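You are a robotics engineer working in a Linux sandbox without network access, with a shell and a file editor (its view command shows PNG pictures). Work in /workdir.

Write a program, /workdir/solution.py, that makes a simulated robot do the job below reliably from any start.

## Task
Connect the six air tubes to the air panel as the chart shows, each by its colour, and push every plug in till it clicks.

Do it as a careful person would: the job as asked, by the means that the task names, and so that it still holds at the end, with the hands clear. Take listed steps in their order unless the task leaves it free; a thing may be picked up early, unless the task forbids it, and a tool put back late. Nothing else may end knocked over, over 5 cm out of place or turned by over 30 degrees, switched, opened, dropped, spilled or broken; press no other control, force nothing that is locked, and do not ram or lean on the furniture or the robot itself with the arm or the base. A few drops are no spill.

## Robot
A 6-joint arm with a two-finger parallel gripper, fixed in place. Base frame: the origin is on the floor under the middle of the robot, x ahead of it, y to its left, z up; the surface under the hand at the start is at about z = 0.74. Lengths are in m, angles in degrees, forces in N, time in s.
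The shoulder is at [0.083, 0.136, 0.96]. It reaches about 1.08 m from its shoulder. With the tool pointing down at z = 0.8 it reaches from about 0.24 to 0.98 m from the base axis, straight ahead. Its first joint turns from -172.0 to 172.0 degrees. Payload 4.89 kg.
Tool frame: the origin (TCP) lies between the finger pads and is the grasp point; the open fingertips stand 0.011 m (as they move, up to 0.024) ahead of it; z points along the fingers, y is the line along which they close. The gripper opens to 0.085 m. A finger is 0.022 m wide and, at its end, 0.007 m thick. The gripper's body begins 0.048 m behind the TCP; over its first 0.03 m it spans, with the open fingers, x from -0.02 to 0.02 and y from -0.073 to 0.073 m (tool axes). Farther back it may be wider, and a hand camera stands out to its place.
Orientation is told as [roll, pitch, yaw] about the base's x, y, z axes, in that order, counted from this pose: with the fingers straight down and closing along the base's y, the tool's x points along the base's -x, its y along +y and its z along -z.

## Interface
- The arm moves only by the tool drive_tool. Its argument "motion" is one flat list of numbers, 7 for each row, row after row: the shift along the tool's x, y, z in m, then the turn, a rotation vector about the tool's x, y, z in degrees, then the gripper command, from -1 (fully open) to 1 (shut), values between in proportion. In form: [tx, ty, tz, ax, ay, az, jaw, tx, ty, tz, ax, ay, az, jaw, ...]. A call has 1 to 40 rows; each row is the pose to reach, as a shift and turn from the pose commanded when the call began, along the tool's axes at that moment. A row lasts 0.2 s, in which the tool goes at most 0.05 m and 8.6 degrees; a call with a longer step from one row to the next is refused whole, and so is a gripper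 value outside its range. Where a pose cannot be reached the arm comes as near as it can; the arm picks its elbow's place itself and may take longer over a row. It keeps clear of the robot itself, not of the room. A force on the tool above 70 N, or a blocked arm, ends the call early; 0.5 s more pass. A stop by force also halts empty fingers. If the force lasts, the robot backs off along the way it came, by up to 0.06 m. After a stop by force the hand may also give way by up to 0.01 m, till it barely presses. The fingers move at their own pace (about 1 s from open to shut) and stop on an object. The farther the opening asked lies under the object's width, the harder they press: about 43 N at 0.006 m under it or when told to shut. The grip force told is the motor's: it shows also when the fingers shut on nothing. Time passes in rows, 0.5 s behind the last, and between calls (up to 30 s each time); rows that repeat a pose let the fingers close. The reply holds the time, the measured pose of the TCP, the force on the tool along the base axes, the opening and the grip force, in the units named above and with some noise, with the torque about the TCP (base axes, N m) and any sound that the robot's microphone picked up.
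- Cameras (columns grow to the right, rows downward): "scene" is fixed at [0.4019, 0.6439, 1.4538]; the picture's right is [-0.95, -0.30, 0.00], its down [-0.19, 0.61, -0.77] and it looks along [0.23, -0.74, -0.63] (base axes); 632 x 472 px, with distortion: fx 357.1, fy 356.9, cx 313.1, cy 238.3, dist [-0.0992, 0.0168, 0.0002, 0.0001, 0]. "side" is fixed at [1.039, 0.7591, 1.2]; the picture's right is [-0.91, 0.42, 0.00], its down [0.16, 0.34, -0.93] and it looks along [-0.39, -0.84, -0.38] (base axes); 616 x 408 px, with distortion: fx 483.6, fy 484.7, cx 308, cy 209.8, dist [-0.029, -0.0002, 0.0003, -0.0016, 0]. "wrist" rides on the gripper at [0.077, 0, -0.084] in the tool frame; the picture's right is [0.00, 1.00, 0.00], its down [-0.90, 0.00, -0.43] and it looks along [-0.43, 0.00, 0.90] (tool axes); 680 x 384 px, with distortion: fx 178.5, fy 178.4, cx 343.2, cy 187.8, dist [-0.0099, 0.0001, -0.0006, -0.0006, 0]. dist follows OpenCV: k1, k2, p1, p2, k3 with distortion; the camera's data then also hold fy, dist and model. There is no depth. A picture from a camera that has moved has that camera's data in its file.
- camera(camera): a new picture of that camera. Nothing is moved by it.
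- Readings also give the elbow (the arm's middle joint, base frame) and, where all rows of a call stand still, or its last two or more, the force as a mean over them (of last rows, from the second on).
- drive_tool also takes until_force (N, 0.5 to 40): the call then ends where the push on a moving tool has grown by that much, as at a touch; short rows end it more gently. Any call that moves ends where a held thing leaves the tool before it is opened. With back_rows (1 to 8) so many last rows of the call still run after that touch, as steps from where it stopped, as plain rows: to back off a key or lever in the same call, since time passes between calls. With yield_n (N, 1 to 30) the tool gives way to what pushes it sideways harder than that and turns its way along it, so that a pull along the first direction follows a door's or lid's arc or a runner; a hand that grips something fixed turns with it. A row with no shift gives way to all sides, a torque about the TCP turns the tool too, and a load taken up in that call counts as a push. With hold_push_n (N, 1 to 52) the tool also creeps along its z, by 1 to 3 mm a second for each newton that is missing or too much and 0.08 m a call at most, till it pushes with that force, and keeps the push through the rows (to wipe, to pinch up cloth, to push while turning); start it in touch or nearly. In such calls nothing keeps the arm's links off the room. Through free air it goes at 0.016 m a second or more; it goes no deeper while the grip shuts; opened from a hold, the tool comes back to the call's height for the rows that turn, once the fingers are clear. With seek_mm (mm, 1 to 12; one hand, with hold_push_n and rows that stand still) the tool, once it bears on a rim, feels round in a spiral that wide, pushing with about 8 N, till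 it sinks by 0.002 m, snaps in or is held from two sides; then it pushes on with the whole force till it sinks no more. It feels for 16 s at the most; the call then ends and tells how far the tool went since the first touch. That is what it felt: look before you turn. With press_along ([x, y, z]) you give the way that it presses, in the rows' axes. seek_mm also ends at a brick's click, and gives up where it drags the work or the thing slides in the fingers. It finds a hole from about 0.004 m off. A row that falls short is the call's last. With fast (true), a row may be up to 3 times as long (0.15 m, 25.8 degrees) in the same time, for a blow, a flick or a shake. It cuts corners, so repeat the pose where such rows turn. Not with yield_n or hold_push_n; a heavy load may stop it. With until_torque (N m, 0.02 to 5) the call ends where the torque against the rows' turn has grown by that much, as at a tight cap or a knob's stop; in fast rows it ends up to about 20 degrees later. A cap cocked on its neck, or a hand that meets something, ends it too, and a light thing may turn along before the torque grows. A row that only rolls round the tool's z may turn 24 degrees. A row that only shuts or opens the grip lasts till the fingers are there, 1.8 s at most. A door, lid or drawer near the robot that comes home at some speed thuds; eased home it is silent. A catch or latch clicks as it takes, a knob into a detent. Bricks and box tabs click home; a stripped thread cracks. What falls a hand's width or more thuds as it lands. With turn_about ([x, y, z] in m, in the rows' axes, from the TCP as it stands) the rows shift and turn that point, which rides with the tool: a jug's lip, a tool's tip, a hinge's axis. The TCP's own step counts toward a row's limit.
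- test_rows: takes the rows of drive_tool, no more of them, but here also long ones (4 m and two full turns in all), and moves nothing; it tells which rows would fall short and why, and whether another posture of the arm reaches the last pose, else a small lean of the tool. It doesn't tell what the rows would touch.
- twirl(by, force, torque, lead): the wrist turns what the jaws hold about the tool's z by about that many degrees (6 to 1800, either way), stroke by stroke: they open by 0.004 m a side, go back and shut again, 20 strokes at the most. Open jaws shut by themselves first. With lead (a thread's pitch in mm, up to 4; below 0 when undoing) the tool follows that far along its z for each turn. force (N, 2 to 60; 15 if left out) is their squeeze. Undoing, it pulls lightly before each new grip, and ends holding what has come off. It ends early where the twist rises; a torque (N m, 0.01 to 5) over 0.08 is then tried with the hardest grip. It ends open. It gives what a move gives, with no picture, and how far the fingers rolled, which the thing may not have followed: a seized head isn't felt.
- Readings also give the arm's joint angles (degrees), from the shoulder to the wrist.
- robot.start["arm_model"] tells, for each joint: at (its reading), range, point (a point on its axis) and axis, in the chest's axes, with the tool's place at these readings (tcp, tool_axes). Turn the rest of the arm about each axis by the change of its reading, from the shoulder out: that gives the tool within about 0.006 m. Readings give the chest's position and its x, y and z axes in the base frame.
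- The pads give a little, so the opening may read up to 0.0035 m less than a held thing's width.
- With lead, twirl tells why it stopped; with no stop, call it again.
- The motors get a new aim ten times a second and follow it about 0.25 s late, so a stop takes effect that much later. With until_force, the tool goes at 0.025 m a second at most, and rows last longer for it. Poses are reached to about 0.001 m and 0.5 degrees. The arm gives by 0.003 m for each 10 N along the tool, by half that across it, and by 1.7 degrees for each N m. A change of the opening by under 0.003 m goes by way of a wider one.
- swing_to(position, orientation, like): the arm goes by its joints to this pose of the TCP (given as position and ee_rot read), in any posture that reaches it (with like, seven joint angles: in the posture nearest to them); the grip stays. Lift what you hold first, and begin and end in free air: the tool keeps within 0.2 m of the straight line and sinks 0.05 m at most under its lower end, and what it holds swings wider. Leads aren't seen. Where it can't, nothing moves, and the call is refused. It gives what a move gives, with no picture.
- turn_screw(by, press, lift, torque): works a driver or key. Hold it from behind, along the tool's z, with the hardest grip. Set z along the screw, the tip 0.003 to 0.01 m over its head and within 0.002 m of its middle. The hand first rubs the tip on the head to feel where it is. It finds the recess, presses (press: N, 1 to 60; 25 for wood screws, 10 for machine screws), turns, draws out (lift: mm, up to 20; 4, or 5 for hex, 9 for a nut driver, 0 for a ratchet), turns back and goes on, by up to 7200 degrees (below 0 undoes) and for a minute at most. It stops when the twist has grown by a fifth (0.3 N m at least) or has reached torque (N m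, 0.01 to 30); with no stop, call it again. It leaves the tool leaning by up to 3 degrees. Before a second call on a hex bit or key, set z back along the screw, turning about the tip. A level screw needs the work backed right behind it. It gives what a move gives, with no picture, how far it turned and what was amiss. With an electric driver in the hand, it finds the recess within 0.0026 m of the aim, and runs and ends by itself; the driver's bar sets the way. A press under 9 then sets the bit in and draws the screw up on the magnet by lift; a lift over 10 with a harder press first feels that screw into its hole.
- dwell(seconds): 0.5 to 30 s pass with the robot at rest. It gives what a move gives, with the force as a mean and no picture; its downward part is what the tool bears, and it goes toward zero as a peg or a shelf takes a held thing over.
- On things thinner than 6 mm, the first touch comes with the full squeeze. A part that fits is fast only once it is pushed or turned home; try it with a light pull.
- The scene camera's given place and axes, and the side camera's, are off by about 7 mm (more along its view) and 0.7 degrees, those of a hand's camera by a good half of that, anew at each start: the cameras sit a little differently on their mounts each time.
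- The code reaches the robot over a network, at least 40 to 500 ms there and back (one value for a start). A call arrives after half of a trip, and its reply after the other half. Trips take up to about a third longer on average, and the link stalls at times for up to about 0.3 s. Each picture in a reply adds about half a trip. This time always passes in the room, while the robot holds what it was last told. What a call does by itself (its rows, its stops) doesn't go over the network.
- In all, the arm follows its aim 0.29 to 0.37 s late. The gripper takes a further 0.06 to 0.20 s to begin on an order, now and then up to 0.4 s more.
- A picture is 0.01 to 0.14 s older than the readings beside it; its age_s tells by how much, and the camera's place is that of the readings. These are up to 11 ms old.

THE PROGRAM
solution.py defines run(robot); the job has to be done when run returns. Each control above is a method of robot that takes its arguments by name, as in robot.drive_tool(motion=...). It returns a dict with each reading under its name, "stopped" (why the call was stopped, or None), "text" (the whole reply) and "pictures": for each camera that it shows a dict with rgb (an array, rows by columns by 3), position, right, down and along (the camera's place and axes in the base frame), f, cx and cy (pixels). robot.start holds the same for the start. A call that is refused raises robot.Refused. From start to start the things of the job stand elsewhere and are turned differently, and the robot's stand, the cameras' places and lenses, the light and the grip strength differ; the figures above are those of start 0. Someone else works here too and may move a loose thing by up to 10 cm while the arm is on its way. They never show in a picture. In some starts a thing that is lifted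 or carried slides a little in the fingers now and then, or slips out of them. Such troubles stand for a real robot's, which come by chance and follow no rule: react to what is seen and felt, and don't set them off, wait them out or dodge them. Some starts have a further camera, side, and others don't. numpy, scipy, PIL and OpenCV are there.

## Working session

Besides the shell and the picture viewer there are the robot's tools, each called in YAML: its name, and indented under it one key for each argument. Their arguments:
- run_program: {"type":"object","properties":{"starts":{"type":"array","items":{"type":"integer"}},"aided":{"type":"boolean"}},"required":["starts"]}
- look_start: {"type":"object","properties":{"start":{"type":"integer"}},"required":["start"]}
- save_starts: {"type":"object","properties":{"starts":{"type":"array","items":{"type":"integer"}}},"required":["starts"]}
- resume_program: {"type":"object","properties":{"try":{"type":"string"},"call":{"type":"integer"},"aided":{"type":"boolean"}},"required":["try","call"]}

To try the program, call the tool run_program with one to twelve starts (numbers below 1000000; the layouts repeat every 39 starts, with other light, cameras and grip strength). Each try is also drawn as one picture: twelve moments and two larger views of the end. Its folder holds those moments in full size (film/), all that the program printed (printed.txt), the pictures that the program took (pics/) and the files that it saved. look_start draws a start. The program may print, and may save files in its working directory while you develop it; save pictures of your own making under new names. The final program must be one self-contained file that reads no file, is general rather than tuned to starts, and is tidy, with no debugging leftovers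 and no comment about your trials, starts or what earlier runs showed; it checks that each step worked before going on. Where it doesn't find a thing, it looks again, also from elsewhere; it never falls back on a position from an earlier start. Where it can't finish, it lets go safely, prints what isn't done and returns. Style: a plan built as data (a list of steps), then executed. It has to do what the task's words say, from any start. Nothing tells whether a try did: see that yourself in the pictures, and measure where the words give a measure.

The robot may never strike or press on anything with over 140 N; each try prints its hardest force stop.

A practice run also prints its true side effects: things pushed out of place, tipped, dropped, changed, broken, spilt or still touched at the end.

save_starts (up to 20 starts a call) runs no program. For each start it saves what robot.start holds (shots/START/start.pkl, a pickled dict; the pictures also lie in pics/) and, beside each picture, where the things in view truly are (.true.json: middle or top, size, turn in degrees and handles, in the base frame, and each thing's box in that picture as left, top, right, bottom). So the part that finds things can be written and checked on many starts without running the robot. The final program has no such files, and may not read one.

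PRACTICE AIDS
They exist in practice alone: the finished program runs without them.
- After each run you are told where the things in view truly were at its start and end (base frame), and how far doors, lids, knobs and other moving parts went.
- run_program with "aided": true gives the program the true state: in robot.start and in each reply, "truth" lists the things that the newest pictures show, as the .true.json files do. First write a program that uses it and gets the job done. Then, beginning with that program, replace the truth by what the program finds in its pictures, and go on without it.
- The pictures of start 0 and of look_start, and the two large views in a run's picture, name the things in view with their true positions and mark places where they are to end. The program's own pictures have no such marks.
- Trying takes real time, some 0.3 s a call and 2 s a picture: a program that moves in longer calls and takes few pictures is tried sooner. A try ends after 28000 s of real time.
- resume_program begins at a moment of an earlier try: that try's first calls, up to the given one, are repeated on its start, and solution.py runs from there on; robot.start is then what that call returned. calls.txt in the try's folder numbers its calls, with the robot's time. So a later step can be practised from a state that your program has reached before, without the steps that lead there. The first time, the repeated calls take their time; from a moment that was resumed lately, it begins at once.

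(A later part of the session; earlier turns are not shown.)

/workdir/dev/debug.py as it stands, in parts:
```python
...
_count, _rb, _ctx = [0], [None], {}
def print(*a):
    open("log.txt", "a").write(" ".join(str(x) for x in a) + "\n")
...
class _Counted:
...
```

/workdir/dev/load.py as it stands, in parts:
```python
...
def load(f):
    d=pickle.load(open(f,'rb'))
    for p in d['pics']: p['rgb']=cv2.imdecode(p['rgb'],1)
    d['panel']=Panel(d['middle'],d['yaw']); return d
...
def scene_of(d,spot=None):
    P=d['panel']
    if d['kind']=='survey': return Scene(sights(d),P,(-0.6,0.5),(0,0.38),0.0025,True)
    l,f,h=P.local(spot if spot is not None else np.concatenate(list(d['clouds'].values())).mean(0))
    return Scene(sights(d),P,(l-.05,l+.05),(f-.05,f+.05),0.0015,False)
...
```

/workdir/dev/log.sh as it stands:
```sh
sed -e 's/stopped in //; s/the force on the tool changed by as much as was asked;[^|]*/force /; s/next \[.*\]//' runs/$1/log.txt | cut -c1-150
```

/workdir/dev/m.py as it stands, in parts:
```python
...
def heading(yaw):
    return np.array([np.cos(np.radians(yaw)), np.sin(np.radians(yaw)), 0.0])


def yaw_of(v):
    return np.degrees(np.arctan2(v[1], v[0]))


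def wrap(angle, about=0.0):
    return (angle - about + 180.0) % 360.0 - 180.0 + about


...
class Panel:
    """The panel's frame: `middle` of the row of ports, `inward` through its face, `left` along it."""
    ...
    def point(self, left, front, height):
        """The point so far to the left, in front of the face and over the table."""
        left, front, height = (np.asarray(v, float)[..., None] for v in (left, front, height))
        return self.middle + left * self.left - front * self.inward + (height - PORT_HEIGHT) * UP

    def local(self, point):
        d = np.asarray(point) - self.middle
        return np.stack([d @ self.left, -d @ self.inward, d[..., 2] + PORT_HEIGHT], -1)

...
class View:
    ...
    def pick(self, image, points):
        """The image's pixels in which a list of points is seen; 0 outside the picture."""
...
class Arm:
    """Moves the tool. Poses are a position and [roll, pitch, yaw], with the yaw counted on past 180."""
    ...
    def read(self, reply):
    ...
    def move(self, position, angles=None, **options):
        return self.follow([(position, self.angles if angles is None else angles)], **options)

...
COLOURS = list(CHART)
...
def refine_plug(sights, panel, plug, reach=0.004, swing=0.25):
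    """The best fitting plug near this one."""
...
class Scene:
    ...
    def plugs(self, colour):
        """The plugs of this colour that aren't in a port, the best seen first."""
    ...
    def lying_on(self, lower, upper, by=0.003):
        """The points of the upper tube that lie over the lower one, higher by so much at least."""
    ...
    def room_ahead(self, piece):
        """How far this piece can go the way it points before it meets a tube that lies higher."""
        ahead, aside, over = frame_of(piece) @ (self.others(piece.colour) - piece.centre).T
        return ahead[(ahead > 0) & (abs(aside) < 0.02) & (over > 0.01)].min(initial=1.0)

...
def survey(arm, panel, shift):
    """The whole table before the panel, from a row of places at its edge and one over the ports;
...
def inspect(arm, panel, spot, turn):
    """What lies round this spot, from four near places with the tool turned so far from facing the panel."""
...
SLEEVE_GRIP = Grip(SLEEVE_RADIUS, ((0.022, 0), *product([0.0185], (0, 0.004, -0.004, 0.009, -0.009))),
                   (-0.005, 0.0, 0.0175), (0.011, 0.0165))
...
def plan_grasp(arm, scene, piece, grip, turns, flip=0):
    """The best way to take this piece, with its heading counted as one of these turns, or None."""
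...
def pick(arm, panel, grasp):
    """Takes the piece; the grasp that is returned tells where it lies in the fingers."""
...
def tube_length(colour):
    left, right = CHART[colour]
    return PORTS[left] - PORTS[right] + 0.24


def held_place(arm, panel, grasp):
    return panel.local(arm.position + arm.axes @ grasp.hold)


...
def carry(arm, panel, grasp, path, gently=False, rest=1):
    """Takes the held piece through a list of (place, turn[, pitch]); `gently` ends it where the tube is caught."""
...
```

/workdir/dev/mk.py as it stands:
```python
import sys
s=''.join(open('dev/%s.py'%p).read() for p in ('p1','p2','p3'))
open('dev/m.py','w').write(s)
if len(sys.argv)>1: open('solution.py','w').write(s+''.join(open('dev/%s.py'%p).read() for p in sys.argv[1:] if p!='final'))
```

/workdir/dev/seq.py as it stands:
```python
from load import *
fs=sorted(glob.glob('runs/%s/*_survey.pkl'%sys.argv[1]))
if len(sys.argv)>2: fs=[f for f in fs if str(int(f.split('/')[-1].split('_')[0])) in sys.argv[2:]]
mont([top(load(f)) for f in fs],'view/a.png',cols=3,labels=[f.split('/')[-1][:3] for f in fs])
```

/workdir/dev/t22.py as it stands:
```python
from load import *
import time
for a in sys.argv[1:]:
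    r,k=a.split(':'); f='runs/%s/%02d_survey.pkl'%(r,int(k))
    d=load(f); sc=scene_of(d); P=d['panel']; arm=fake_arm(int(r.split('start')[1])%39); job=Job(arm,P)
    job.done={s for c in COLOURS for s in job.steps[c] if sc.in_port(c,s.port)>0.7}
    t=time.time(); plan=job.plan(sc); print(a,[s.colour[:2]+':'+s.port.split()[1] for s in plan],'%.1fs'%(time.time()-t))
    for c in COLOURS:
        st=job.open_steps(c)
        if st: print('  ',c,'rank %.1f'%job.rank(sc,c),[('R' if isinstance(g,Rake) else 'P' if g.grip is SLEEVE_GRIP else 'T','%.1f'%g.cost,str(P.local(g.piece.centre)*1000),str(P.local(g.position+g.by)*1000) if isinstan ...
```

run_program:
  starts: [325,338,282,288,294,300,277,311]

```text
start 325: the program ran to its end; ended at 1204 s after 550 calls; force stops 0; side effects: none; picture: runs/039_start325/film.png
truly, at the start (base frame, m): black air tube middle [0.788, 0.0, 0.743]; black plug middle [0.958, 0.142, 0.747], turned -46.0 degrees; black plug middle [0.617, -0.141, 0.747], turned 131.0 degrees; blue air tube middle [0.724, -0.145, 0.749]; blue plug middle [0.888, -0.016, 0.748], turned -77.0 degrees; blue plug middle [0.613, -0.328, 0.747], turned 157.0 degrees; white air tube middle [0.745, -0.278, 0.744]; white plug middle [0.868, -0.157, 0.747], turned 139.0 degrees; white plug middle [0.622, -0.4, 0.747], turned -57.0 degrees; red air tube middle [0.852, -0.1, 0.744]; red plug middle [0.961, 0.01, 0.747], turned 138.0 degrees; red plug middle [0.742, -0.209, 0.747], turned -46.0 degrees; green air tube middle [0.764, -0.043, 0.75]; green plug middle [0.948, 0.055, 0.747], turned -50.0 degrees; green plug middle [0.566, -0.042, 0.723], turned 85.0 degrees; yellow air tube middle [0.622, -0.179, 0.745]
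truly, at the end (base frame, m): black air tube middle [0.898, 0.003, 0.766]; black plug middle [1.046, 0.0, 0.776], turned 47.0 degrees; black plug middle [0.896, -0.15, 0.776], turned 42.0 degrees; blue air tube middle [0.842, -0.055, 0.771]; blue plug middle [0.846, -0.199, 0.776], turned -138.0 degrees; blue plug middle [0.991, -0.055, 0.776], turned -131.0 degrees; white air tube middle [0.852, -0.068, 0.77]; white plug middle [0.953, -0.093, 0.776], turned 48.0 degrees; white plug middle [0.871, -0.175, 0.776], turned 43.0 degrees; red air tube middle [0.681, -0.247, 0.772]; red plug middle [0.716, -0.331, 0.776], turned 69.0 degrees; red plug middle [0.772, -0.274, 0.777], turned -78.0 degrees; green air tube middle [0.68, -0.218, 0.763]; green plug middle [0.677, -0.369, 0.776], turned -127.0 degrees; green plug middle [0.822, -0.224, 0.776], turned -136.0 degrees; yellow air tube middle [0.633, -0.255, 0.771]
All twelve plugs clicked in. rounds 12 1098 s

start 338: the program ran to its end; ended at 1288 s after 618 calls; force stops 0; side effects: none; picture: runs/039_start338/film.png
truly, at the start (base frame, m): black air tube middle [0.748, -0.021, 0.749]; black plug middle [0.845, 0.177, 0.747], turned 158.0 degrees; black plug middle [0.649, -0.218, 0.749], turned -20.0 degrees; blue air tube middle [0.778, -0.101, 0.743]; blue plug middle [0.928, 0.056, 0.747], turned -45.0 degrees; blue plug middle [0.627, -0.258, 0.747], turned -48.0 degrees; white air tube middle [0.677, -0.161, 0.744]; white plug middle [0.786, -0.027, 0.747], turned 144.0 degrees; white plug middle [0.565, -0.293, 0.747], turned -44.0 degrees; red air tube middle [0.847, 0.012, 0.747]; red plug middle [0.917, 0.15, 0.747], turned 152.0 degrees; red plug middle [0.779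, -0.127, 0.748], turned -51.0 degrees; green air tube middle [0.71, -0.088, 0.748]; green plug middle [0.825, 0.096, 0.747], turned -33.0 degrees; green plug middle [0.581, -0.259, 0.747], turned 137.0 degrees; yellow air tube middle [0.573, -0.061, 0.743]
truly, at the end (base frame, m): black air tube middle [0.823, 0.07, 0.772]; black plug middle [0.825, -0.08, 0.776], turned 44.0 degrees; black plug middle [0.976, 0.07, 0.776], turned 46.0 degrees; blue air tube middle [0.771, 0.015, 0.768]; blue plug middle [0.921, 0.016, 0.776], turned 46.0 degrees; blue plug middle [0.776, -0.129, 0.776], turned 40.0 degrees; white air tube middle [0.781, 0.004, 0.771]; white plug middle [0.801, -0.104, 0.776], turned -144.0 degrees; white plug middle [0.882, -0.023, 0.776], turned -125.0 degrees; red air tube middle [0.611, -0.175, 0.771]; red plug middle [0.645, -0.26, 0.776], turned 50.0 degrees; red plug middle [0.701, -0.202, 0.776], turned 44.0 degrees; green air tube middle [0.599, -0.159, 0.774]; green plug middle [0.606, -0.299, 0.776], turned -133.0 degrees; green plug middle [0.751, -0.154, 0.776], turned -122.0 degrees; yellow air tube middle [0.565, -0.187, 0.765]
All twelve plugs clicked in. rounds 14 1200 s

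start 282: the program ran to its end; ended at 1175 s after 550 calls; force stops 0; side effects: none; picture: runs/039_start282/film.png
truly, at the start (base frame, m): black air tube middle [0.666, 0.133, 0.743]; black plug middle [0.836, 0.274, 0.747], turned -56.0 degrees; black plug middle [0.495, -0.008, 0.747], turned 131.0 degrees; blue air tube middle [0.664, -0.043, 0.748]; blue plug middle [0.824, 0.105, 0.747], turned -47.0 degrees; blue plug middle [0.496, -0.181, 0.747], turned 130.0 degrees; white air tube middle [0.598, -0.166, 0.744]; white plug middle [0.748, -0.081, 0.747], turned 123.0 degrees; white plug middle [0.45, -0.255, 0.747], turned 125.0 degrees; red air tube middle [0.781, 0.006, 0.744]; red plug middle [0.898, 0.109, 0.747], turned 129.0 degrees; red plug middle [0.673, -0.104, 0.747], turned -42.0 degrees; green air tube middle [0.702, -0.006, 0.752]; green plug middle [0.791, 0.19, 0.747], turned 152.0 degrees; green plug middle [0.643, -0.208, 0.795], turned 72.0 degrees; yellow air tube middle [0.517, -0.085, 0.743]
truly, at the end (base frame, m): black air tube middle [0.792, 0.109, 0.769]; black plug middle [0.94, 0.106, 0.776], turned -149.0 degrees; black plug middle [0.79, -0.044, 0.776], turned -141.0 degrees; blue air tube middle [0.74, 0.056, 0.775]; blue plug middle [0.885, 0.051, 0.776], turned -125.0 degrees; blue plug middle [0.741, -0.094, 0.776], turned -145.0 degrees; white air tube middle [0.746, 0.038, 0.768]; white plug middle [0.847, 0.012, 0.776], turned 34.0 degrees; white plug middle [0.765, -0.069, 0.776], turned 58.0 degrees; red air tube middle [0.577, -0.14, 0.77]; red plug middle [0.667, -0.167, 0.776], turned -135.0 degrees; red plug middle [0.61, -0.225, 0.776], turned -137.0 degrees; green air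 tube middle [0.573, -0.113, 0.764]; green plug middle [0.571, -0.263, 0.776], turned -173.0 degrees; green plug middle [0.716, -0.118, 0.776], turned -144.0 degrees; yellow air tube middle [0.523, -0.153, 0.766]
All twelve plugs clicked in. rounds 12 1020 s

start 288: the program ran to its end; ended at 1774 s after 1047 calls; force stops 0; side effects: air black a on the floor; air black b on the floor; air blue a on the floor; air blue b on the floor; picture: runs/039_start288/film.png
truly, at the start (base frame, m): black air tube middle [0.569, 0.048, 0.743]; black plug middle [0.736, 0.192, 0.747], turned -49.0 degrees; black plug middle [0.403, -0.099, 0.747], turned 131.0 degrees; blue air tube middle [0.683, -0.095, 0.748]; blue plug middle [0.821, 0.071, 0.747], turned 142.0 degrees; blue plug middle [0.516, -0.229, 0.747], turned -59.0 degrees; white air tube middle [0.639, -0.158, 0.764]; white plug middle [0.79, -0.087, 0.799], turned 114.0 degrees; white plug middle [0.503, -0.258, 0.748], turned -52.0 degrees; red air tube middle [0.703, 0.059, 0.747]; red plug middle [0.856, 0.037, 0.747], turned -94.0 degrees; red plug middle [0.55, 0.087, 0.747], turned 111.0 degrees; green air tube middle [0.638, -0.016, 0.743]; green plug middle [0.806, 0.122, 0.747], turned -54.0 degrees; green plug middle [0.472, -0.156, 0.747], turned -53.0 degrees; yellow air tube middle [0.533, -0.065, 0.743]
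truly, at the end (base frame, m): black air tube middle [0.566, 0.224, 0.004]; black plug middle [0.371, 0.12, 0.007], turned 115.0 degrees; black plug middle [0.751, 0.344, 0.007], turned -54.0 degrees; blue air tube middle [0.326, 0.206, 0.006]; blue plug middle [0.116, 0.264, 0.007], turned 53.0 degrees; blue plug middle [0.537, 0.153, 0.007], turned -88.0 degrees; white air tube middle [0.71, 0.002, 0.766]; white plug middle [0.811, -0.023, 0.776], turned 43.0 degrees; white plug middle [0.73, -0.104, 0.776], turned 44.0 degrees; red air tube middle [0.54, -0.176, 0.773]; red plug middle [0.631, -0.203, 0.776], turned -138.0 degrees; red plug middle [0.574, -0.26, 0.777], turned -126.0 degrees; green air tube middle [0.537, -0.148, 0.765]; green plug middle [0.536, -0.299, 0.776], turned -142.0 degrees; green plug middle [0.68, -0.154, 0.776], turned 43.0 degrees; yellow air tube middle [0.486, -0.189, 0.768]
Not done: black to REGULATOR OUT, black to VALVE P, blue to PRESS DOWN, blue to VALVE B. rounds 36 1413 s

start 294: the program ran to its end; ended at 1631 s after 650 calls; force stops 0; side effects: none; picture: runs/039_start294/film.png
truly, at the start (base frame, m): black air tube middle [0.684, 0.064, 0.743]; black plug middle [0.855, 0.204, 0.747], turned -56.0 degrees; black plug middle [0.513, -0.077, 0.747], turned 130.0 degrees; blue air tube middle [0.617, -0.132, 0.754]; blue plug middle [0.808, -0.032, 0.751], turned 112.0 degrees; blue plug middle [0.453, -0.271, 0.747], turned -44.0 degrees; white air tube middle [0.594, -0.265, 0.744]; white plug middle [0.72, -0.148, 0.747], turned 137.0 degrees; white plug middle [0.468, -0.383, 0.747], turned -54.0 degrees; red air tube middle [0.741, -0.075, 0.744]; red plug middle [0.861, 0.022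, 0.747], turned 129.0 degrees; red plug middle [0.622, -0.174, 0.747], turned -50.0 degrees; green air tube middle [0.749, -0.009, 0.743]; green plug middle [0.93, 0.112, 0.747], turned -66.0 degrees; green plug middle [0.568, -0.13, 0.747], turned 127.0 degrees; yellow air tube middle [0.662, -0.101, 0.751]
truly, at the end (base frame, m): black air tube middle [0.791, 0.039, 0.768]; black plug middle [0.79, -0.115, 0.776], turned 47.0 degrees; black plug middle [0.939, 0.036, 0.776], turned 25.0 degrees; blue air tube middle [0.736, -0.02, 0.774]; blue plug middle [0.74, -0.164, 0.776], turned -136.0 degrees; blue plug middle [0.885, -0.02, 0.776], turned -133.0 degrees; white air tube middle [0.746, -0.033, 0.766]; white plug middle [0.847, -0.058, 0.776], turned 46.0 degrees; white plug middle [0.765, -0.14, 0.776], turned 47.0 degrees; red air tube middle [0.576, -0.211, 0.77]; red plug middle [0.609, -0.295, 0.776], turned 49.0 degrees; red plug middle [0.667, -0.238, 0.776], turned 44.0 degrees; green air tube middle [0.572, -0.183, 0.769]; green plug middle [0.716, -0.189, 0.776], turned -135.0 degrees; green plug middle [0.571, -0.334, 0.776], turned -133.0 degrees; yellow air tube middle [0.527, -0.22, 0.768]
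All twelve plugs clicked in. rounds 15 1403 s

start 300: the program ran to its end; ended at 1481 s after 585 calls; force stops 0; side effects: none; picture: runs/039_start300/film.png
truly, at the start (base frame, m): black air tube middle [0.796, 0.002, 0.743]; black plug middle [0.973, 0.135, 0.747], turned -59.0 degrees; black plug middle [0.62, -0.132, 0.747], turned 128.0 degrees; blue air tube middle [0.741, -0.177, 0.743]; blue plug middle [0.886, -0.014, 0.747], turned -42.0 degrees; blue plug middle [0.599, -0.342, 0.747], turned -42.0 degrees; white air tube middle [0.771, -0.223, 0.744]; white plug middle [0.894, -0.102, 0.747], turned 136.0 degrees; white plug middle [0.648, -0.343, 0.747], turned -47.0 degrees; red air tube middle [0.943, -0.082, 0.744]; red plug middle [1.051, 0.029, 0.747], turned 138.0 degrees; red plug middle [0.834, -0.192, 0.747], turned -46.0 degrees; green air tube middle [0.901, -0.03, 0.743]; green plug middle [1.041, 0.136, 0.747], turned -43.0 degrees; green plug middle [0.772, -0.206, 0.747], turned 147.0 degrees; yellow air tube middle [0.587, -0.226, 0.743]
truly, at the end (base frame, m): black air tube middle [0.898, 0.002, 0.769]; black plug middle [0.896, -0.15, 0.776], turned -141.0 degrees; black plug middle [1.046, 0.0, 0.776], turned -132.0 degrees; blue air tube middle [0.841, -0.055, 0.772]; blue plug middle [0.847, -0.2, 0.777], turned -149.0 degrees; blue plug middle [0.991, -0.055, 0.776], turned -122.0 degrees; white air tube middle [0.852, -0.067, 0.767]; white plug middle [0.871, -0.175, 0.776], turned 48.0 degrees; white plug middle [0.953, -0.093, 0.776], turned 37.0 degrees; red air tube middle [0.683, -0.247, 0.771]; red plug middle [0.773, -0.273, 0.776], turned 41.0 degrees; red plug middle [0.715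, -0.331, 0.776], turned 45.0 degrees; green air tube middle [0.678, -0.218, 0.768]; green plug middle [0.822, -0.224, 0.776], turned -134.0 degrees; green plug middle [0.677, -0.369, 0.776], turned -129.0 degrees; yellow air tube middle [0.628, -0.26, 0.763]
All twelve plugs clicked in. rounds 13 1174 s

start 277: the program ran to its end; ended at 1240 s after 563 calls; force stops 0; side effects: none; picture: runs/039_start277/film.png
truly, at the start (base frame, m): black air tube middle [0.515, -0.143, 0.743]; black plug middle [0.669, 0.016, 0.747], turned -50.0 degrees; black plug middle [0.361, -0.302, 0.747], turned 137.0 degrees; blue air tube middle [0.562, -0.249, 0.743]; blue plug middle [0.716, -0.095, 0.747], turned -46.0 degrees; blue plug middle [0.409, -0.403, 0.747], turned -47.0 degrees; white air tube middle [0.629, -0.312, 0.751]; white plug middle [0.752, -0.191, 0.747], turned 128.0 degrees; white plug middle [0.506, -0.433, 0.747], turned -46.0 degrees; red air tube middle [0.687, -0.175, 0.744]; red plug middle [0.789, -0.059, 0.747], turned 141.0 degrees; red plug middle [0.584, -0.291, 0.747], turned -43.0 degrees; green air tube middle [0.742, -0.19, 0.754]; green plug middle [0.877, -0.021, 0.747], turned 139.0 degrees; green plug middle [0.631, -0.366, 0.802], turned -18.0 degrees; yellow air tube middle [0.585, -0.128, 0.743]
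truly, at the end (base frame, m): black air tube middle [0.757, -0.068, 0.769]; black plug middle [0.755, -0.221, 0.776], turned -146.0 degrees; black plug middle [0.905, -0.071, 0.776], turned -117.0 degrees; blue air tube middle [0.706, -0.121, 0.776]; blue plug middle [0.705, -0.27, 0.776], turned -135.0 degrees; blue plug middle [0.85, -0.126, 0.776], turned -133.0 degrees; white air tube middle [0.704, -0.143, 0.773]; white plug middle [0.811, -0.164, 0.776], turned -135.0 degrees; white plug middle [0.73, -0.246, 0.776], turned -134.0 degrees; red air tube middle [0.54, -0.318, 0.772]; red plug middle [0.631, -0.344, 0.776], turned 55.0 degrees; red plug middle [0.574, -0.401, 0.776], turned 45.0 degrees; green air tube middle [0.537, -0.292, 0.762]; green plug middle [0.68, -0.295, 0.776], turned 45.0 degrees; green plug middle [0.536, -0.44, 0.776], turned 45.0 degrees; yellow air tube middle [0.487, -0.331, 0.763]
All twelve plugs clicked in. rounds 12 1058 s

start 311: the program ran to its end; ended at 1518 s after 674 calls; force stops 0; side effects: none; picture: runs/039_start311/film.png
truly, at the start (base frame, m): black air tube middle [0.532, 0.083, 0.743]; black plug middle [0.686, 0.242, 0.747], turned -49.0 degrees; black plug middle [0.379, -0.077, 0.747], turned 137.0 degrees; blue air tube middle [0.608, -0.081, 0.76]; blue plug middle [0.8, 0.013, 0.8], turned -55.0 degrees; blue plug middle [0.408, -0.163, 0.747], turned 111.0 degrees; white air tube middle [0.559, -0.142, 0.744]; white plug middle [0.696, -0.039, 0.747], turned 129.0 degrees; white plug middle [0.421, -0.247, 0.747], turned -56.0 degrees; red air tube middle [0.689, -0.108, 0.784]; red plug middle [0.606, 0.017, 0.75], turned 4.0 degrees; red plug middle [0.773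, -0.236, 0.787], turned -129.0 degrees; green air tube middle [0.669, -0.033, 0.744]; green plug middle [0.838, 0.104, 0.747], turned 134.0 degrees; green plug middle [0.489, -0.155, 0.747], turned -58.0 degrees; yellow air tube middle [0.528, 0.015, 0.743]
truly, at the end (base frame, m): black air tube middle [0.72, 0.108, 0.767]; black plug middle [0.87, 0.106, 0.776], turned 29.0 degrees; black plug middle [0.719, -0.044, 0.776], turned -136.0 degrees; blue air tube middle [0.665, 0.051, 0.77]; blue plug middle [0.67, -0.094, 0.776], turned -137.0 degrees; blue plug middle [0.815, 0.051, 0.776], turned -141.0 degrees; white air tube middle [0.676, 0.038, 0.766]; white plug middle [0.776, 0.013, 0.776], turned 44.0 degrees; white plug middle [0.694, -0.069, 0.776], turned -29.0 degrees; red air tube middle [0.512, -0.135, 0.777]; red plug middle [0.539, -0.225, 0.776], turned -135.0 degrees; red plug middle [0.596, -0.167, 0.776], turned -137.0 degrees; green air tube middle [0.501, -0.113, 0.763]; green plug middle [0.5, -0.263, 0.776], turned 44.0 degrees; green plug middle [0.645, -0.118, 0.776], turned 46.0 degrees; yellow air tube middle [0.451, -0.153, 0.765]
All twelve plugs clicked in. rounds 15 1326 s
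```

```bash
cd /workdir; sh dev/log.sh 039_start288 | cut -c1-190 | head -32;  python3 dev/seq.py 039_start288 1 3 5 7 9 11; python3 dev/t22.py 039_start288:1 | cut -c1-220; sh dev/log.sh 019_start171 | cut -c1-190 | head -14
```

```text
01 red FLAP FOLD call 41  
   pick plug [ 61.7 270.4   7.6] fit 0.99 turn -126 pitch 0.2 cost 3.6 rp [0.  0.2] open 26.5 [-1.   0.  17.5]
   push False [ 0.2 15.8  2.7] roll 0 w 13.9
   regrip
   push True [ 0.  11.6  0.2] roll -0 w 13.5
03 red VALVE E call 89  
   pick plug [-108.2  306.4   -6.2] fit 0.95 turn 162 pitch 18.2 cost 1.2 rp [10.  18.2] open 18.5 [-1.   0.  17.5]
   push False [ 0.3 15.8  2.5] roll -0 w 13.9
   regrip
   push True [ 0.1 12.3  1. ] roll 2 w 14.4
05 white VALVE A call 134  
   pick plug [-219.5   58.6    7.8] fit 1.02 turn -90 pitch -4.3 cost 6.6 rp [-10.   -4.3] open 18.5 [ 4.   0.  19.3]
     ! call 147 ['lift_out', 'carry']  | heard thud, thud, thud F [ 0.1  1.  -0.8] [-125.1   87.8  405.5]
   push False [ 0.1 14.9  3.9] roll 0 w 14.0
   regrip
   push True [ 0.4 12.4  0.6] roll 1 w 13.5
07 white PRESS UP call 182  
   pick plug [125.2 332.9 -29.3] fit 1.08 turn 161 pitch 33.1 cost 0.0 rp [ 0.  33.1] open 22.0 [-5.   0.  17.5]
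   push True [ 0.2 10.7  1.3] roll -1 w 14.0
09 green FLAP BACK call 222  
   pick plug [259.6 120.9   6.3] fit 1.02 turn 77 pitch -0.6 cost 0.1 rp [0. 0.] open 22.0 [-5.   0.  17.5]
   push True [ 0.3 12.9  0.9] roll -0 w 13.9
11 green VALVE C call 267  
   pick plug [119.9 132.2   7.8] fit 0.99 turn 78 pitch 2.5 cost 5.3 rp [14.  0.] open 22.0 [-5.   0.  21.2]
   push False [-0.  16.1  0.9] roll 1 w 14.1
   regrip
   push True [ 1.  11.8  1.3] roll 1 w 14.1
13 yellow VALVE D call 312  
   pick plug [-294.1  153.6    6.9] fit 1.01 turn -84 pitch -0.4 cost 0.0 rp [0. 0.] open 22.0 [-5.   0.  17.5]
   push True [ 0.1 11.6  0.7] roll -0 w 14.1
15 yellow EJECTOR AIR call 357  
   pick plug [-413.3  182.9    7.3] fit 1.01 turn -81 pitch -0.4 cost 0.0 rp [0. 0.] open 22.0 [-5.   0.  17.5]
039_start288:1 ['re:FOLD', 're:E', 'wh:A', 'wh:UP', 'bl:OUT', 'bl:P', 'bl:DOWN', 'bl:B', 'gr:BACK', 'gr:C', 'ye:D', 'ye:AIR'] 3.2s
   black rank -8.6 [('P', '0.0', '[264.1 214.9   5.6]', (86, '[0. 0.]', '[-5.   0.  17.5]')), ('P', '1.4', '[-172.   244.6    5.8]', (-94, '[0. 0.]', '[-5.   0.  17.5]'))]
   blue rank 7.4 [('P', '7.3', '[238.4  69.5   6.3]', (100, '[0. 0.]', '[-5.   0.  17.5]')), ('P', '84.0', '[-185.1   72.9    6.2]', (-104, '[14.  0.]', '[-5.   0.  21.2]'))]
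   white rank -11.9 [('P', '11.1', '[-213.6   61.9    8.7]', (-95, '[ 0.  -5.9]', '[-1.   0.  17.5]')), ('R', '35.1', '[-179.   65.    6.]', '[-239.4   86.5   23.6]')]
   red rank -15.9 [('P', '7.8', '[ 61.2 270.5   6.9]', (-126, '[0. 3.]', '[-5.   0.  17.5]')), ('P', '24.8', '[239.6  23.    8.4]', (38, '[-10.    4.1]', '[-9.   0.  18.4]'))]
   green rank 19.2 [('P', '0.0', '[263.7 117.4   6.2]', (82, '[0. 0.]', '[-5.   0.  17.5]')), ('P', '1.8', '[-164.   155.9    6.2]', (-96, '[-10.   0.]', '[-5.  0. 20.]'))]
   yellow rank 27.9 [('P', '49.3', '[-294.8  153.7    6. ]', (-84, '[0. 0.]', '[-5.   0.  17.5]')), ('T', '68.6', '[ -8.3 175.2   2.8]', (88, '[0. 0.]', '[ 0.   0.  20.9]'))]
01 red FLAP FOLD call 39  
   pick plug [ 61.8 270.4   7.8] fit 1.02 turn -126 pitch 0.2 cost 4.2 rp [0.  0.2] open 26.5 [-1.   0.  17.5]
     ! call 52 ['lift_out', 'carry']  | heard thud F [-0.8  1.3 -0.6] [142.2 193.9 368.6]
   push False [-0.  18.   3.5] roll 0 w 13.6
   regrip
   push True [ 1.1 14.8 -0.1] roll 1 w 13.4
03 red VALVE E call 87  
   pick plug [-107.8  309.    -5. ] fit 0.95 turn 164 pitch 18.8 cost 1.2 rp [10.  18.8] open 18.5 [-1.   0.  17.5]
   push True [ 0.2 13.3  1.6] roll 1 w 13.8
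05 white VALVE A call 127  
   pick plug [-213.9   65.3    6.8] fit 1.00 turn -93 pitch -1.1 cost 3.8 rp [0. 0.] open 18.5 [ 4.   0.  17.5]
   push True [ 0.3 15.1 -0.1] roll 0 w 13.6
07 white PRESS UP call 170  
   pick plug [120.6 333.4 -31.7] fit 1.15 turn 162 pitch 28.0 cost 0.0 rp [ 0. 28.] open 22.0 [-5.   0.  17.5]
```

View /workdir/view/a.png

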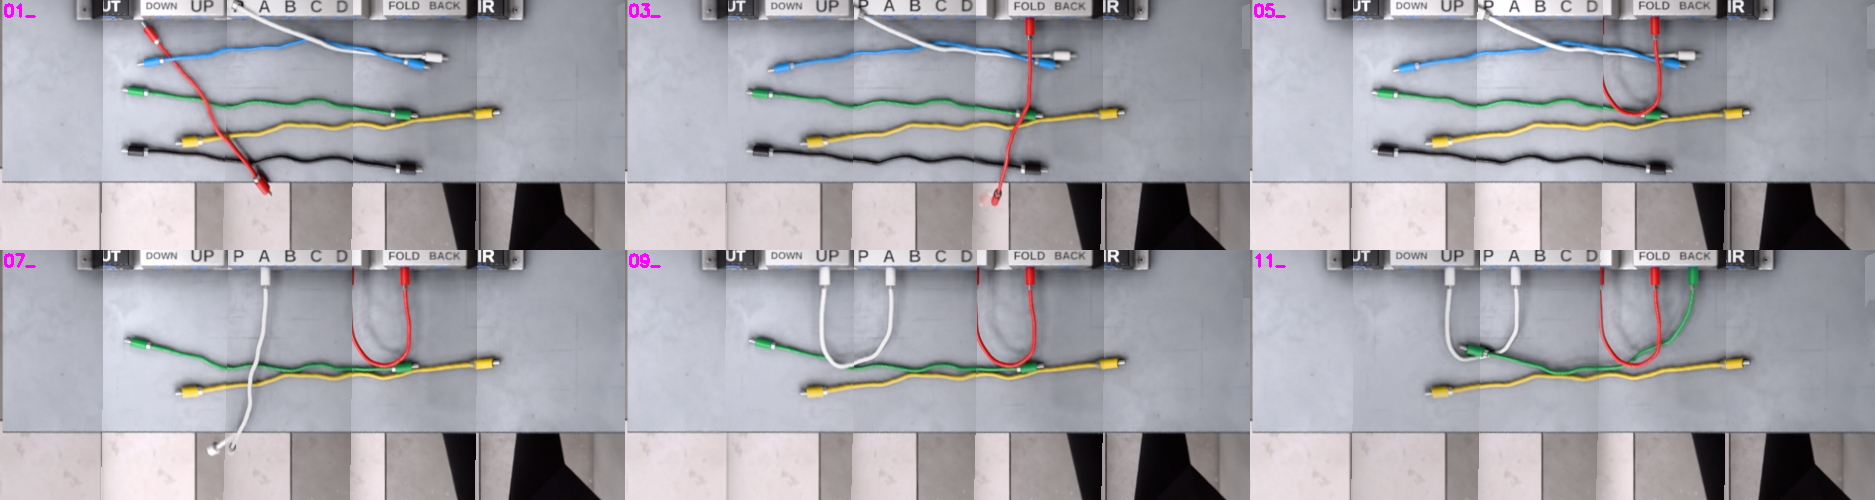

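```bash
cd /workdir; echo "039 288 1" > dev/resume.txt; python3 dev/mk.py debug expR expL; cat > dev/t49.py <<'E'
from load import *
for a in sys.argv[1:]:
    r,k=a.split(':'); d=load('runs/%s/%02d_survey.pkl'%(r,int(k))); sc=scene_of(d); P=d['panel']
    for c in COLOURS:
        for o in COLOURS:
            if o!=c and len(on:=sc.lying_on(c,o))>=5:
                print(a,o,'on',c,len(on),np.percentile(P.local(on)[:,0],(10,35,50,90))*1000,[np.percentile(np.linalg.norm(on-p.centre,axis=1),(10,35))*1000 for p in sc.plugs(c)])
E
python3 dev/t49.py 039_start288:1 039_start288:5 019_start171:5
```

```text
039_start288:1 white on blue 113 [-200. -182.  -30.   -5.] [array([17.1, 25.1]), array([248.6, 261.8])]
039_start288:1 blue on white 82 [-115.  -111.6  -97.5  -75.3] [array([ 99. , 102.7]), array([65. , 69.3])]
039_start288:1 black on red 55 [240.  242.5 242.5 247.5] [array([15.7, 22. ]), array([313.7, 318.1])]
039_start288:1 blue on red 19 [195.  197.5 200.  203. ] [array([58.5, 60.6]), array([238.4, 242.2])]
039_start288:1 red on yellow 59 [112.5 115.  117.5 125. ] [array([409.6, 412.2]), array([51.3, 57.9])]
039_start288:1 green on yellow 35 [-167.5 -165.  -165.  -160. ] [array([127.6, 130.1]), array([337.2, 339.9])]
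039_start288:5 white on blue 86 [-205.   -15.    -7.5   10. ] [array([224.7, 235. ]), array([ 17.9, 182.9])]
039_start288:5 red on blue 103 [-172.5 -170.   -90.   -85. ] [array([317.3, 320.3]), array([33.8, 38.9])]
039_start288:5 blue on white 155 [-135.  -122.5 -112.5  -75. ] [array([83.7, 96.2])]
039_start288:5 red on white 35 [-90.  -87.5 -87.5 -85. ] [array([131.1, 133.5])]
039_start288:5 red on green 8 [-138.5 -131.4 -130.  -126.7] [array([392.4, 394.3]), array([37. , 42.6])]
039_start288:5 green on yellow 83 [-172.5 -170.  -167.5 -160. ] [array([122.2, 125.1]), array([337.4, 342.4])]
019_start171:5 white on blue 104 [-202.5  -25.   -15.     7.5] [array([236.7, 249.9]), array([ 19.7, 163.1])]
019_start171:5 red on blue 96 [-175.  -172.5 -170.   -85. ] [array([326.3, 330.3]), array([25.5, 28.7])]
019_start171:5 blue on white 70 [-120.   -85.   -71.3  -59.7] [array([ 93.8, 129.5])]
019_start171:5 red on white 35 [-172.5 -170.   -90.   -85. ] [array([46.6, 49.5])]
019_start171:5 red on green 20 [-140.2 -135.  -133.7 -125. ] [array([390.9, 397.4]), array([32.8, 38.7])]
019_start171:5 green on yellow 47 [-172.5 -169.7 -167.5 -160. ] [array([122.6, 125.6]), array([337.8, 342.9])]
```

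resume_program:
  try: "039_start288"
  call: 134

```text
start 288: the program ran to its end; ended at 331 s after 37 calls; force stops 0; side effects: none; picture: runs/040_start288/film.png
truly, at the start (base frame, m): black air tube middle [0.569, 0.048, 0.743]; black plug middle [0.736, 0.192, 0.747], turned -49.0 degrees; black plug middle [0.403, -0.099, 0.747], turned 131.0 degrees; blue air tube middle [0.683, -0.095, 0.748]; blue plug middle [0.821, 0.071, 0.747], turned 142.0 degrees; blue plug middle [0.516, -0.229, 0.747], turned -59.0 degrees; white air tube middle [0.639, -0.158, 0.764]; white plug middle [0.79, -0.087, 0.799], turned 114.0 degrees; white plug middle [0.503, -0.258, 0.748], turned -52.0 degrees; red air tube middle [0.703, 0.059, 0.747]; red plug middle [0.856, 0.037, 0.747], turned -94.0 degrees; red plug middle [0.55, 0.087, 0.747], turned 111.0 degrees; green air tube middle [0.638, -0.016, 0.743]; green plug middle [0.806, 0.122, 0.747], turned -54.0 degrees; green plug middle [0.472, -0.156, 0.747], turned -53.0 degrees; yellow air tube middle [0.533, -0.065, 0.743]
truly, at the end (base frame, m): black air tube middle [0.569, 0.048, 0.744]; black plug middle [0.736, 0.192, 0.747], turned -49.0 degrees; black plug middle [0.403, -0.099, 0.747], turned 131.0 degrees; blue air tube middle [0.674, -0.098, 0.748]; blue plug middle [0.808, 0.072, 0.747], turned -34.0 degrees; blue plug middle [0.509, -0.237, 0.747], turned 123.0 degrees; white air tube middle [0.632, -0.155, 0.759]; white plug middle [0.778, -0.078, 0.801], turned 102.0 degrees; white plug middle [0.502, -0.264, 0.747], turned -46.0 degrees; red air tube middle [0.54, -0.177, 0.773]; red plug middle [0.631, -0.203, 0.776], turned -139.0 degrees; red plug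 middle [0.574, -0.26, 0.776], turned -131.0 degrees; green air tube middle [0.638, -0.015, 0.744]; green plug middle [0.803, 0.126, 0.747], turned -50.0 degrees; green plug middle [0.472, -0.156, 0.747], turned -48.0 degrees; yellow air tube middle [0.533, -0.065, 0.743]
Not done: black to REGULATOR OUT, black to VALVE P, blue to PRESS DOWN, blue to VALVE B, white to VALVE A, white to PRESS UP, green to FLAP BACK, green to VALVE C, yellow to VALVE D, yellow to EJECTOR AIR. rounds 1 36 s
```

```bash
cd /workdir; sh dev/log.sh 040_start288 | cut -c1-200; cat > dev/expF.py <<'E'

import os
_beds = {288: ("039", "white", (-0.22, 0.06)), 286: ("035", "green", (0.267, 0.119)), 260: ("032", "green", (-0.025, 0.08))}
_queue = open("/workdir/dev/queue.txt").read().split()
open("/workdir/dev/queue.txt", "w").write(" ".join(_queue[1:]))
_bed, VARIANT = _queue[0].split(":"); _bed = int(_bed)
_PATHS = {"0": lambda room: ((min(room, 0), 0.012, 0, 0), (min(room, 0.05), 0.065, -15, 0.5), (0.1, 0.12, -30, 1), (0.12, 0.2, -40, 1), (-0.1,)),
          "1": lambda room: ((min(room, 0), 0.012, 0, 0), (min(room, 0.04), 0.03, 0, 0), (min(room, 0.2), 0.04, 0, 0.5), (0.23, 0.12, -30, 1), (0.25, 0.2, -40, 1), (0.03,)),
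          "2": lambda room: ((min(room, 0), 0.012, 0, 0), (min(room, 0.05), 0.065, -15, 0.5), (0.2, 0.075, -15, 1), (0.23, 0.12, -30, 1), (0.25, 0.2, -40, 1), (0.03,)),
          "3": lambda room: ((min(room, 0), 0.012, 0, 0), (0, 0.065, -15, 0.5), (-0.03, 0.12, -30, 1), (-0.06, 0.2, -40, 1), (-0.2,))}
def lift_out(arm, scene, grasp, length):
    panel, room = scene.panel, max(scene.room_ahead(grasp.piece) - 0.04, -0.03)
    left, front, height = held_place(arm, panel, grasp)
    ahead, along = heading(grasp.turn)[:2]
    lane = np.clip(np.median(panel.local(scene.clouds[grasp.piece.colour])[:, 1]), 0.12, 0.17)
    skew, path = np.clip(wrap(2 * grasp.turn - 180) / 2, -25, 25) * (front > lane), []
    *stages, (top,) = _PATHS[VARIANT](room)
    for onward, rise, pitch, share in stages:
        place = np.clip((left + onward * along, front - onward * ahead), (-0.46, min(front + rise, 0.05)), (0.42, max(front, 0.2)))
        place[1] -= share * max(place[1] - lane, 0)
        path.append(((*place, max(height, 0.0) + rise), grasp.turn - share * skew, pitch))
    path.append(((min(left + top * along, 0.32), 0.5 * min(front, lane) + 0.06, length + 0.03), grasp.turn - skew))
    carry(arm, panel, grasp, [point for point in path if point[0][2] <= length + 0.03], gently=True)
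def run(robot):
    global print
    _rb[0] = robot = _Counted(robot)
    no, colour, at = _beds[_bed]
    robot.start.setdefault("arm_model", pickle.load(open("/workdir/shots/%d/start.pkl" % (_bed % 39), "rb"))["arm_model"])
    d = pickle.load(open("/workdir/runs/%s_start%s/01_survey.pkl" % (no, _bed), "rb"))
    arm = Arm(robot); arm.mount = d["mount"]; panel = Panel(d["middle"], d["yaw"]); _ctx["panel"] = panel
    scene = survey(arm, panel, 0.0)
    plug = min(scene.plugs(colour), key=lambda p: np.linalg.norm(panel.local(p.centre)[:2] - at))
    turn = wrap(yaw_of(plug.axis) - panel.yaw)
    near = inspect(arm, panel, plug.centre, turn)
    plug = refine_plug(near.sights, panel, plug, 0.003, 0.15)
    grasp = pick(arm, panel, plan_grasp(arm, near, plug, SLEEVE_GRIP, [turn]))
    try:
        lift_out(arm, scene, grasp, tube_length(colour))
    except Trouble as t:
        builtins.print(t)
    arm.move(arm.position, rest=10)
    builtins.print("VARIANT", VARIANT, [s for s in arm.sounds if s])
E
echo "288:0 288:1 288:2" > dev/queue.txt; python3 dev/mk.py debug expF expL
```

```text
01 white VALVE A call 22  
   pick plug [-219.4   58.6    6.8] fit 0.97 turn -89 pitch 0.0 cost 4.3 rp [-10.   0.] open 18.5 [-1.   0.  19.7]
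VALVE A: the fingers don't get round the white tube
Not done: black to REGULATOR OUT, black to VALVE P, blue to PRESS DOWN, blue to VALVE B, white to VALVE A, white to PRESS UP, green to FLAP BACK, gree
```

resume_program:
  try: "039_start288"
  call: 134

```text
start 288: the program ran to its end; ended at 326 s after 35 calls; force stops 0; side effects: air white b is still touched; picture: runs/041_start288/film.png
truly, at the start (base frame, m): black air tube middle [0.569, 0.048, 0.743]; black plug middle [0.736, 0.192, 0.747], turned -49.0 degrees; black plug middle [0.403, -0.099, 0.747], turned 131.0 degrees; blue air tube middle [0.683, -0.095, 0.748]; blue plug middle [0.821, 0.071, 0.747], turned 142.0 degrees; blue plug middle [0.516, -0.229, 0.747], turned -59.0 degrees; white air tube middle [0.639, -0.158, 0.764]; white plug middle [0.79, -0.087, 0.799], turned 114.0 degrees; white plug middle [0.503, -0.258, 0.748], turned -52.0 degrees; red air tube middle [0.703, 0.059, 0.747]; red plug middle [0.856, 0.037, 0.747], turned -94.0 degrees; red plug middle [0.55, 0.087, 0.747], turned 111.0 degrees; green air tube middle [0.638, -0.016, 0.743]; green plug middle [0.806, 0.122, 0.747], turned -54.0 degrees; green plug middle [0.472, -0.156, 0.747], turned -53.0 degrees; yellow air tube middle [0.533, -0.065, 0.743]
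truly, at the end (base frame, m): black air tube middle [0.569, 0.048, 0.744]; black plug middle [0.736, 0.192, 0.747], turned -49.0 degrees; black plug middle [0.403, -0.099, 0.747], turned 131.0 degrees; blue air tube middle [0.673, -0.096, 0.746]; blue plug middle [0.809, 0.073, 0.747], turned -40.0 degrees; blue plug middle [0.511, -0.237, 0.747], turned 123.0 degrees; white air tube middle [0.628, -0.146, 0.747]; white plug middle [0.758, -0.032, 0.747], turned 133.0 degrees; white plug middle [0.503, -0.264, 0.747], turned -46.0 degrees; red air tube middle [0.54, -0.177, 0.773]; red plug middle [0.631, -0.203, 0.776], turned -139.0 degrees; red plug middle [0.574, -0.26, 0.776], turned -131.0 degrees; green air tube middle [0.638, -0.015, 0.744]; green plug middle [0.803, 0.126, 0.747], turned -50.0 degrees; green plug middle [0.472, -0.156, 0.747], turned -48.0 degrees; yellow air tube middle [0.533, -0.065, 0.743]
the fingers, 0 mm apart, don't hold the white tube as meant
VARIANT 0 []
```

resume_program:
  try: "039_start288"
  call: 134

```text
start 288: the program ran to its end; ended at 360 s after 50 calls; force stops 0; side effects: air black a on the floor; air black b on the floor; air blue b on the floor; air white b is still touched; picture: runs/042_start288/film.png
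truly, at the start (base frame, m): black air tube middle [0.569, 0.048, 0.743]; black plug middle [0.736, 0.192, 0.747], turned -49.0 degrees; black plug middle [0.403, -0.099, 0.747], turned 131.0 degrees; blue air tube middle [0.683, -0.095, 0.748]; blue plug middle [0.821, 0.071, 0.747], turned 142.0 degrees; blue plug middle [0.516, -0.229, 0.747], turned -59.0 degrees; white air tube middle [0.639, -0.158, 0.764]; white plug middle [0.79, -0.087, 0.799], turned 114.0 degrees; white plug middle [0.503, -0.258, 0.748], turned -52.0 degrees; red air tube middle [0.703, 0.059, 0.747]; red plug middle [0.856, 0.037, 0.747], turned -94.0 degrees; red plug middle [0.55, 0.087, 0.747], turned 111.0 degrees; green air tube middle [0.638, -0.016, 0.743]; green plug middle [0.806, 0.122, 0.747], turned -54.0 degrees; green plug middle [0.472, -0.156, 0.747], turned -53.0 degrees; yellow air tube middle [0.533, -0.065, 0.743]
truly, at the end (base frame, m): black air tube middle [0.567, 0.214, 0.004]; black plug middle [0.379, 0.098, 0.007], turned 119.0 degrees; black plug middle [0.743, 0.348, 0.007], turned -48.0 degrees; blue air tube middle [0.274, -0.048, 0.034]; blue plug middle [0.132, 0.086, 0.053], turned 23.0 degrees; blue plug middle [0.465, -0.048, 0.007], turned -62.0 degrees; white air tube middle [0.536, -0.192, 1.015]; white plug middle [0.569, -0.181, 0.851], turned 176.0 degrees; white plug middle [0.459, -0.261, 1.126], turned -44.0 degrees; red air tube middle [0.54, -0.177, 0.773]; red plug middle [0.631, -0.203, 0.776], turned -139.0 degrees; red plug middle [0.574, -0.26, 0.776], turned -131.0 degrees; green air tube middle [0.633, -0.01, 0.744]; green plug middle [0.803, 0.125, 0.747], turned 127.0 degrees; green plug middle [0.466, -0.15, 0.747],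 turned -46.0 degrees; yellow air tube middle [0.531, -0.063, 0.743]
VARIANT 1 ['thud, thud', 'thud']
```

View /workdir/runs/042_start288/lift.png

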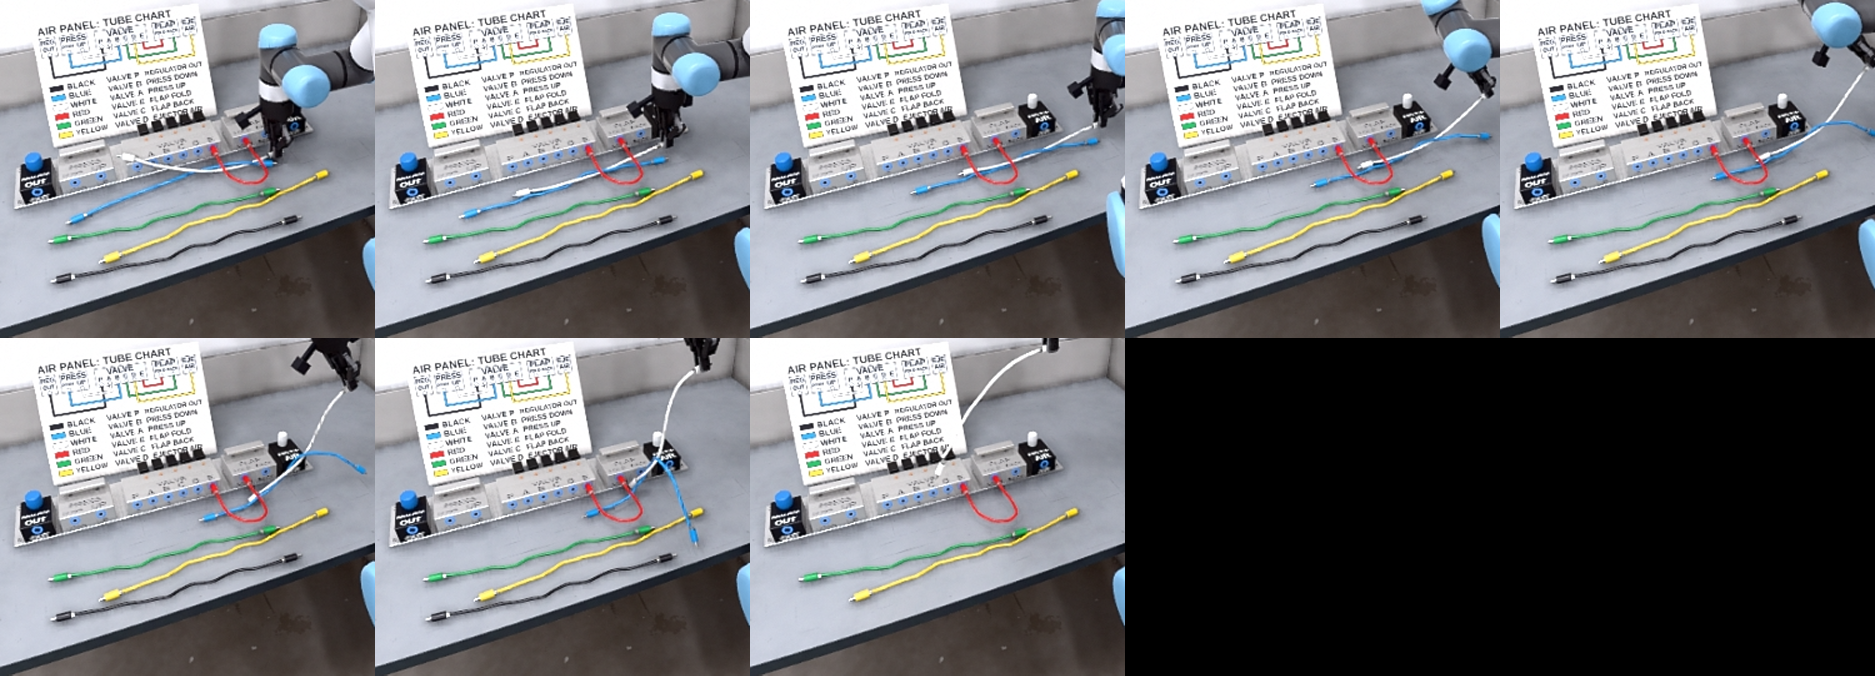

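```bash
cd /workdir; sh dev/log.sh 042_start288 | cut -c1-200
```

```text
   pick plug [-218.9   58.6    7. ] fit 1.01 turn -89 pitch 0.7 cost 6.7 rp [-10.   0.] open 18.5 [ 4.   0.  19.7]
   at [-218.5   59.    17.7] F [-1.2  1.1 -0.5]
   at [-258.6   59.4   36. ] F [ 0.5 -0.3  0.4]
   at [-419.5   56.6   44.5] F [ 0.1  0.5 -0.5]
   at [-447.4   56.3  127.3] F [ 0.6  0.  -0.5]
   at [-460.5   55.8  205.4] F [ 0.8 -0.3 -0.1]
   at [-389.3   68.2  265.7] F [-0.4  0.6 -0.4]
   at [-320.7   76.8  326.3] F [-0.5  0.2 -0.7]
     ! call 48 ['carry', 'carry']  | heard thud, thud F [-0.1 -0.1 -0.5] [-251.1   90.4  406.6]
   at [-247.    90.4  385.1] F [-0.1 -0.1 -0.5]
     ! call 50 ['<module>', 'run']  | heard thud F [-0.3 -0.4  0.2] [-251.2   90.4  406.6]
```

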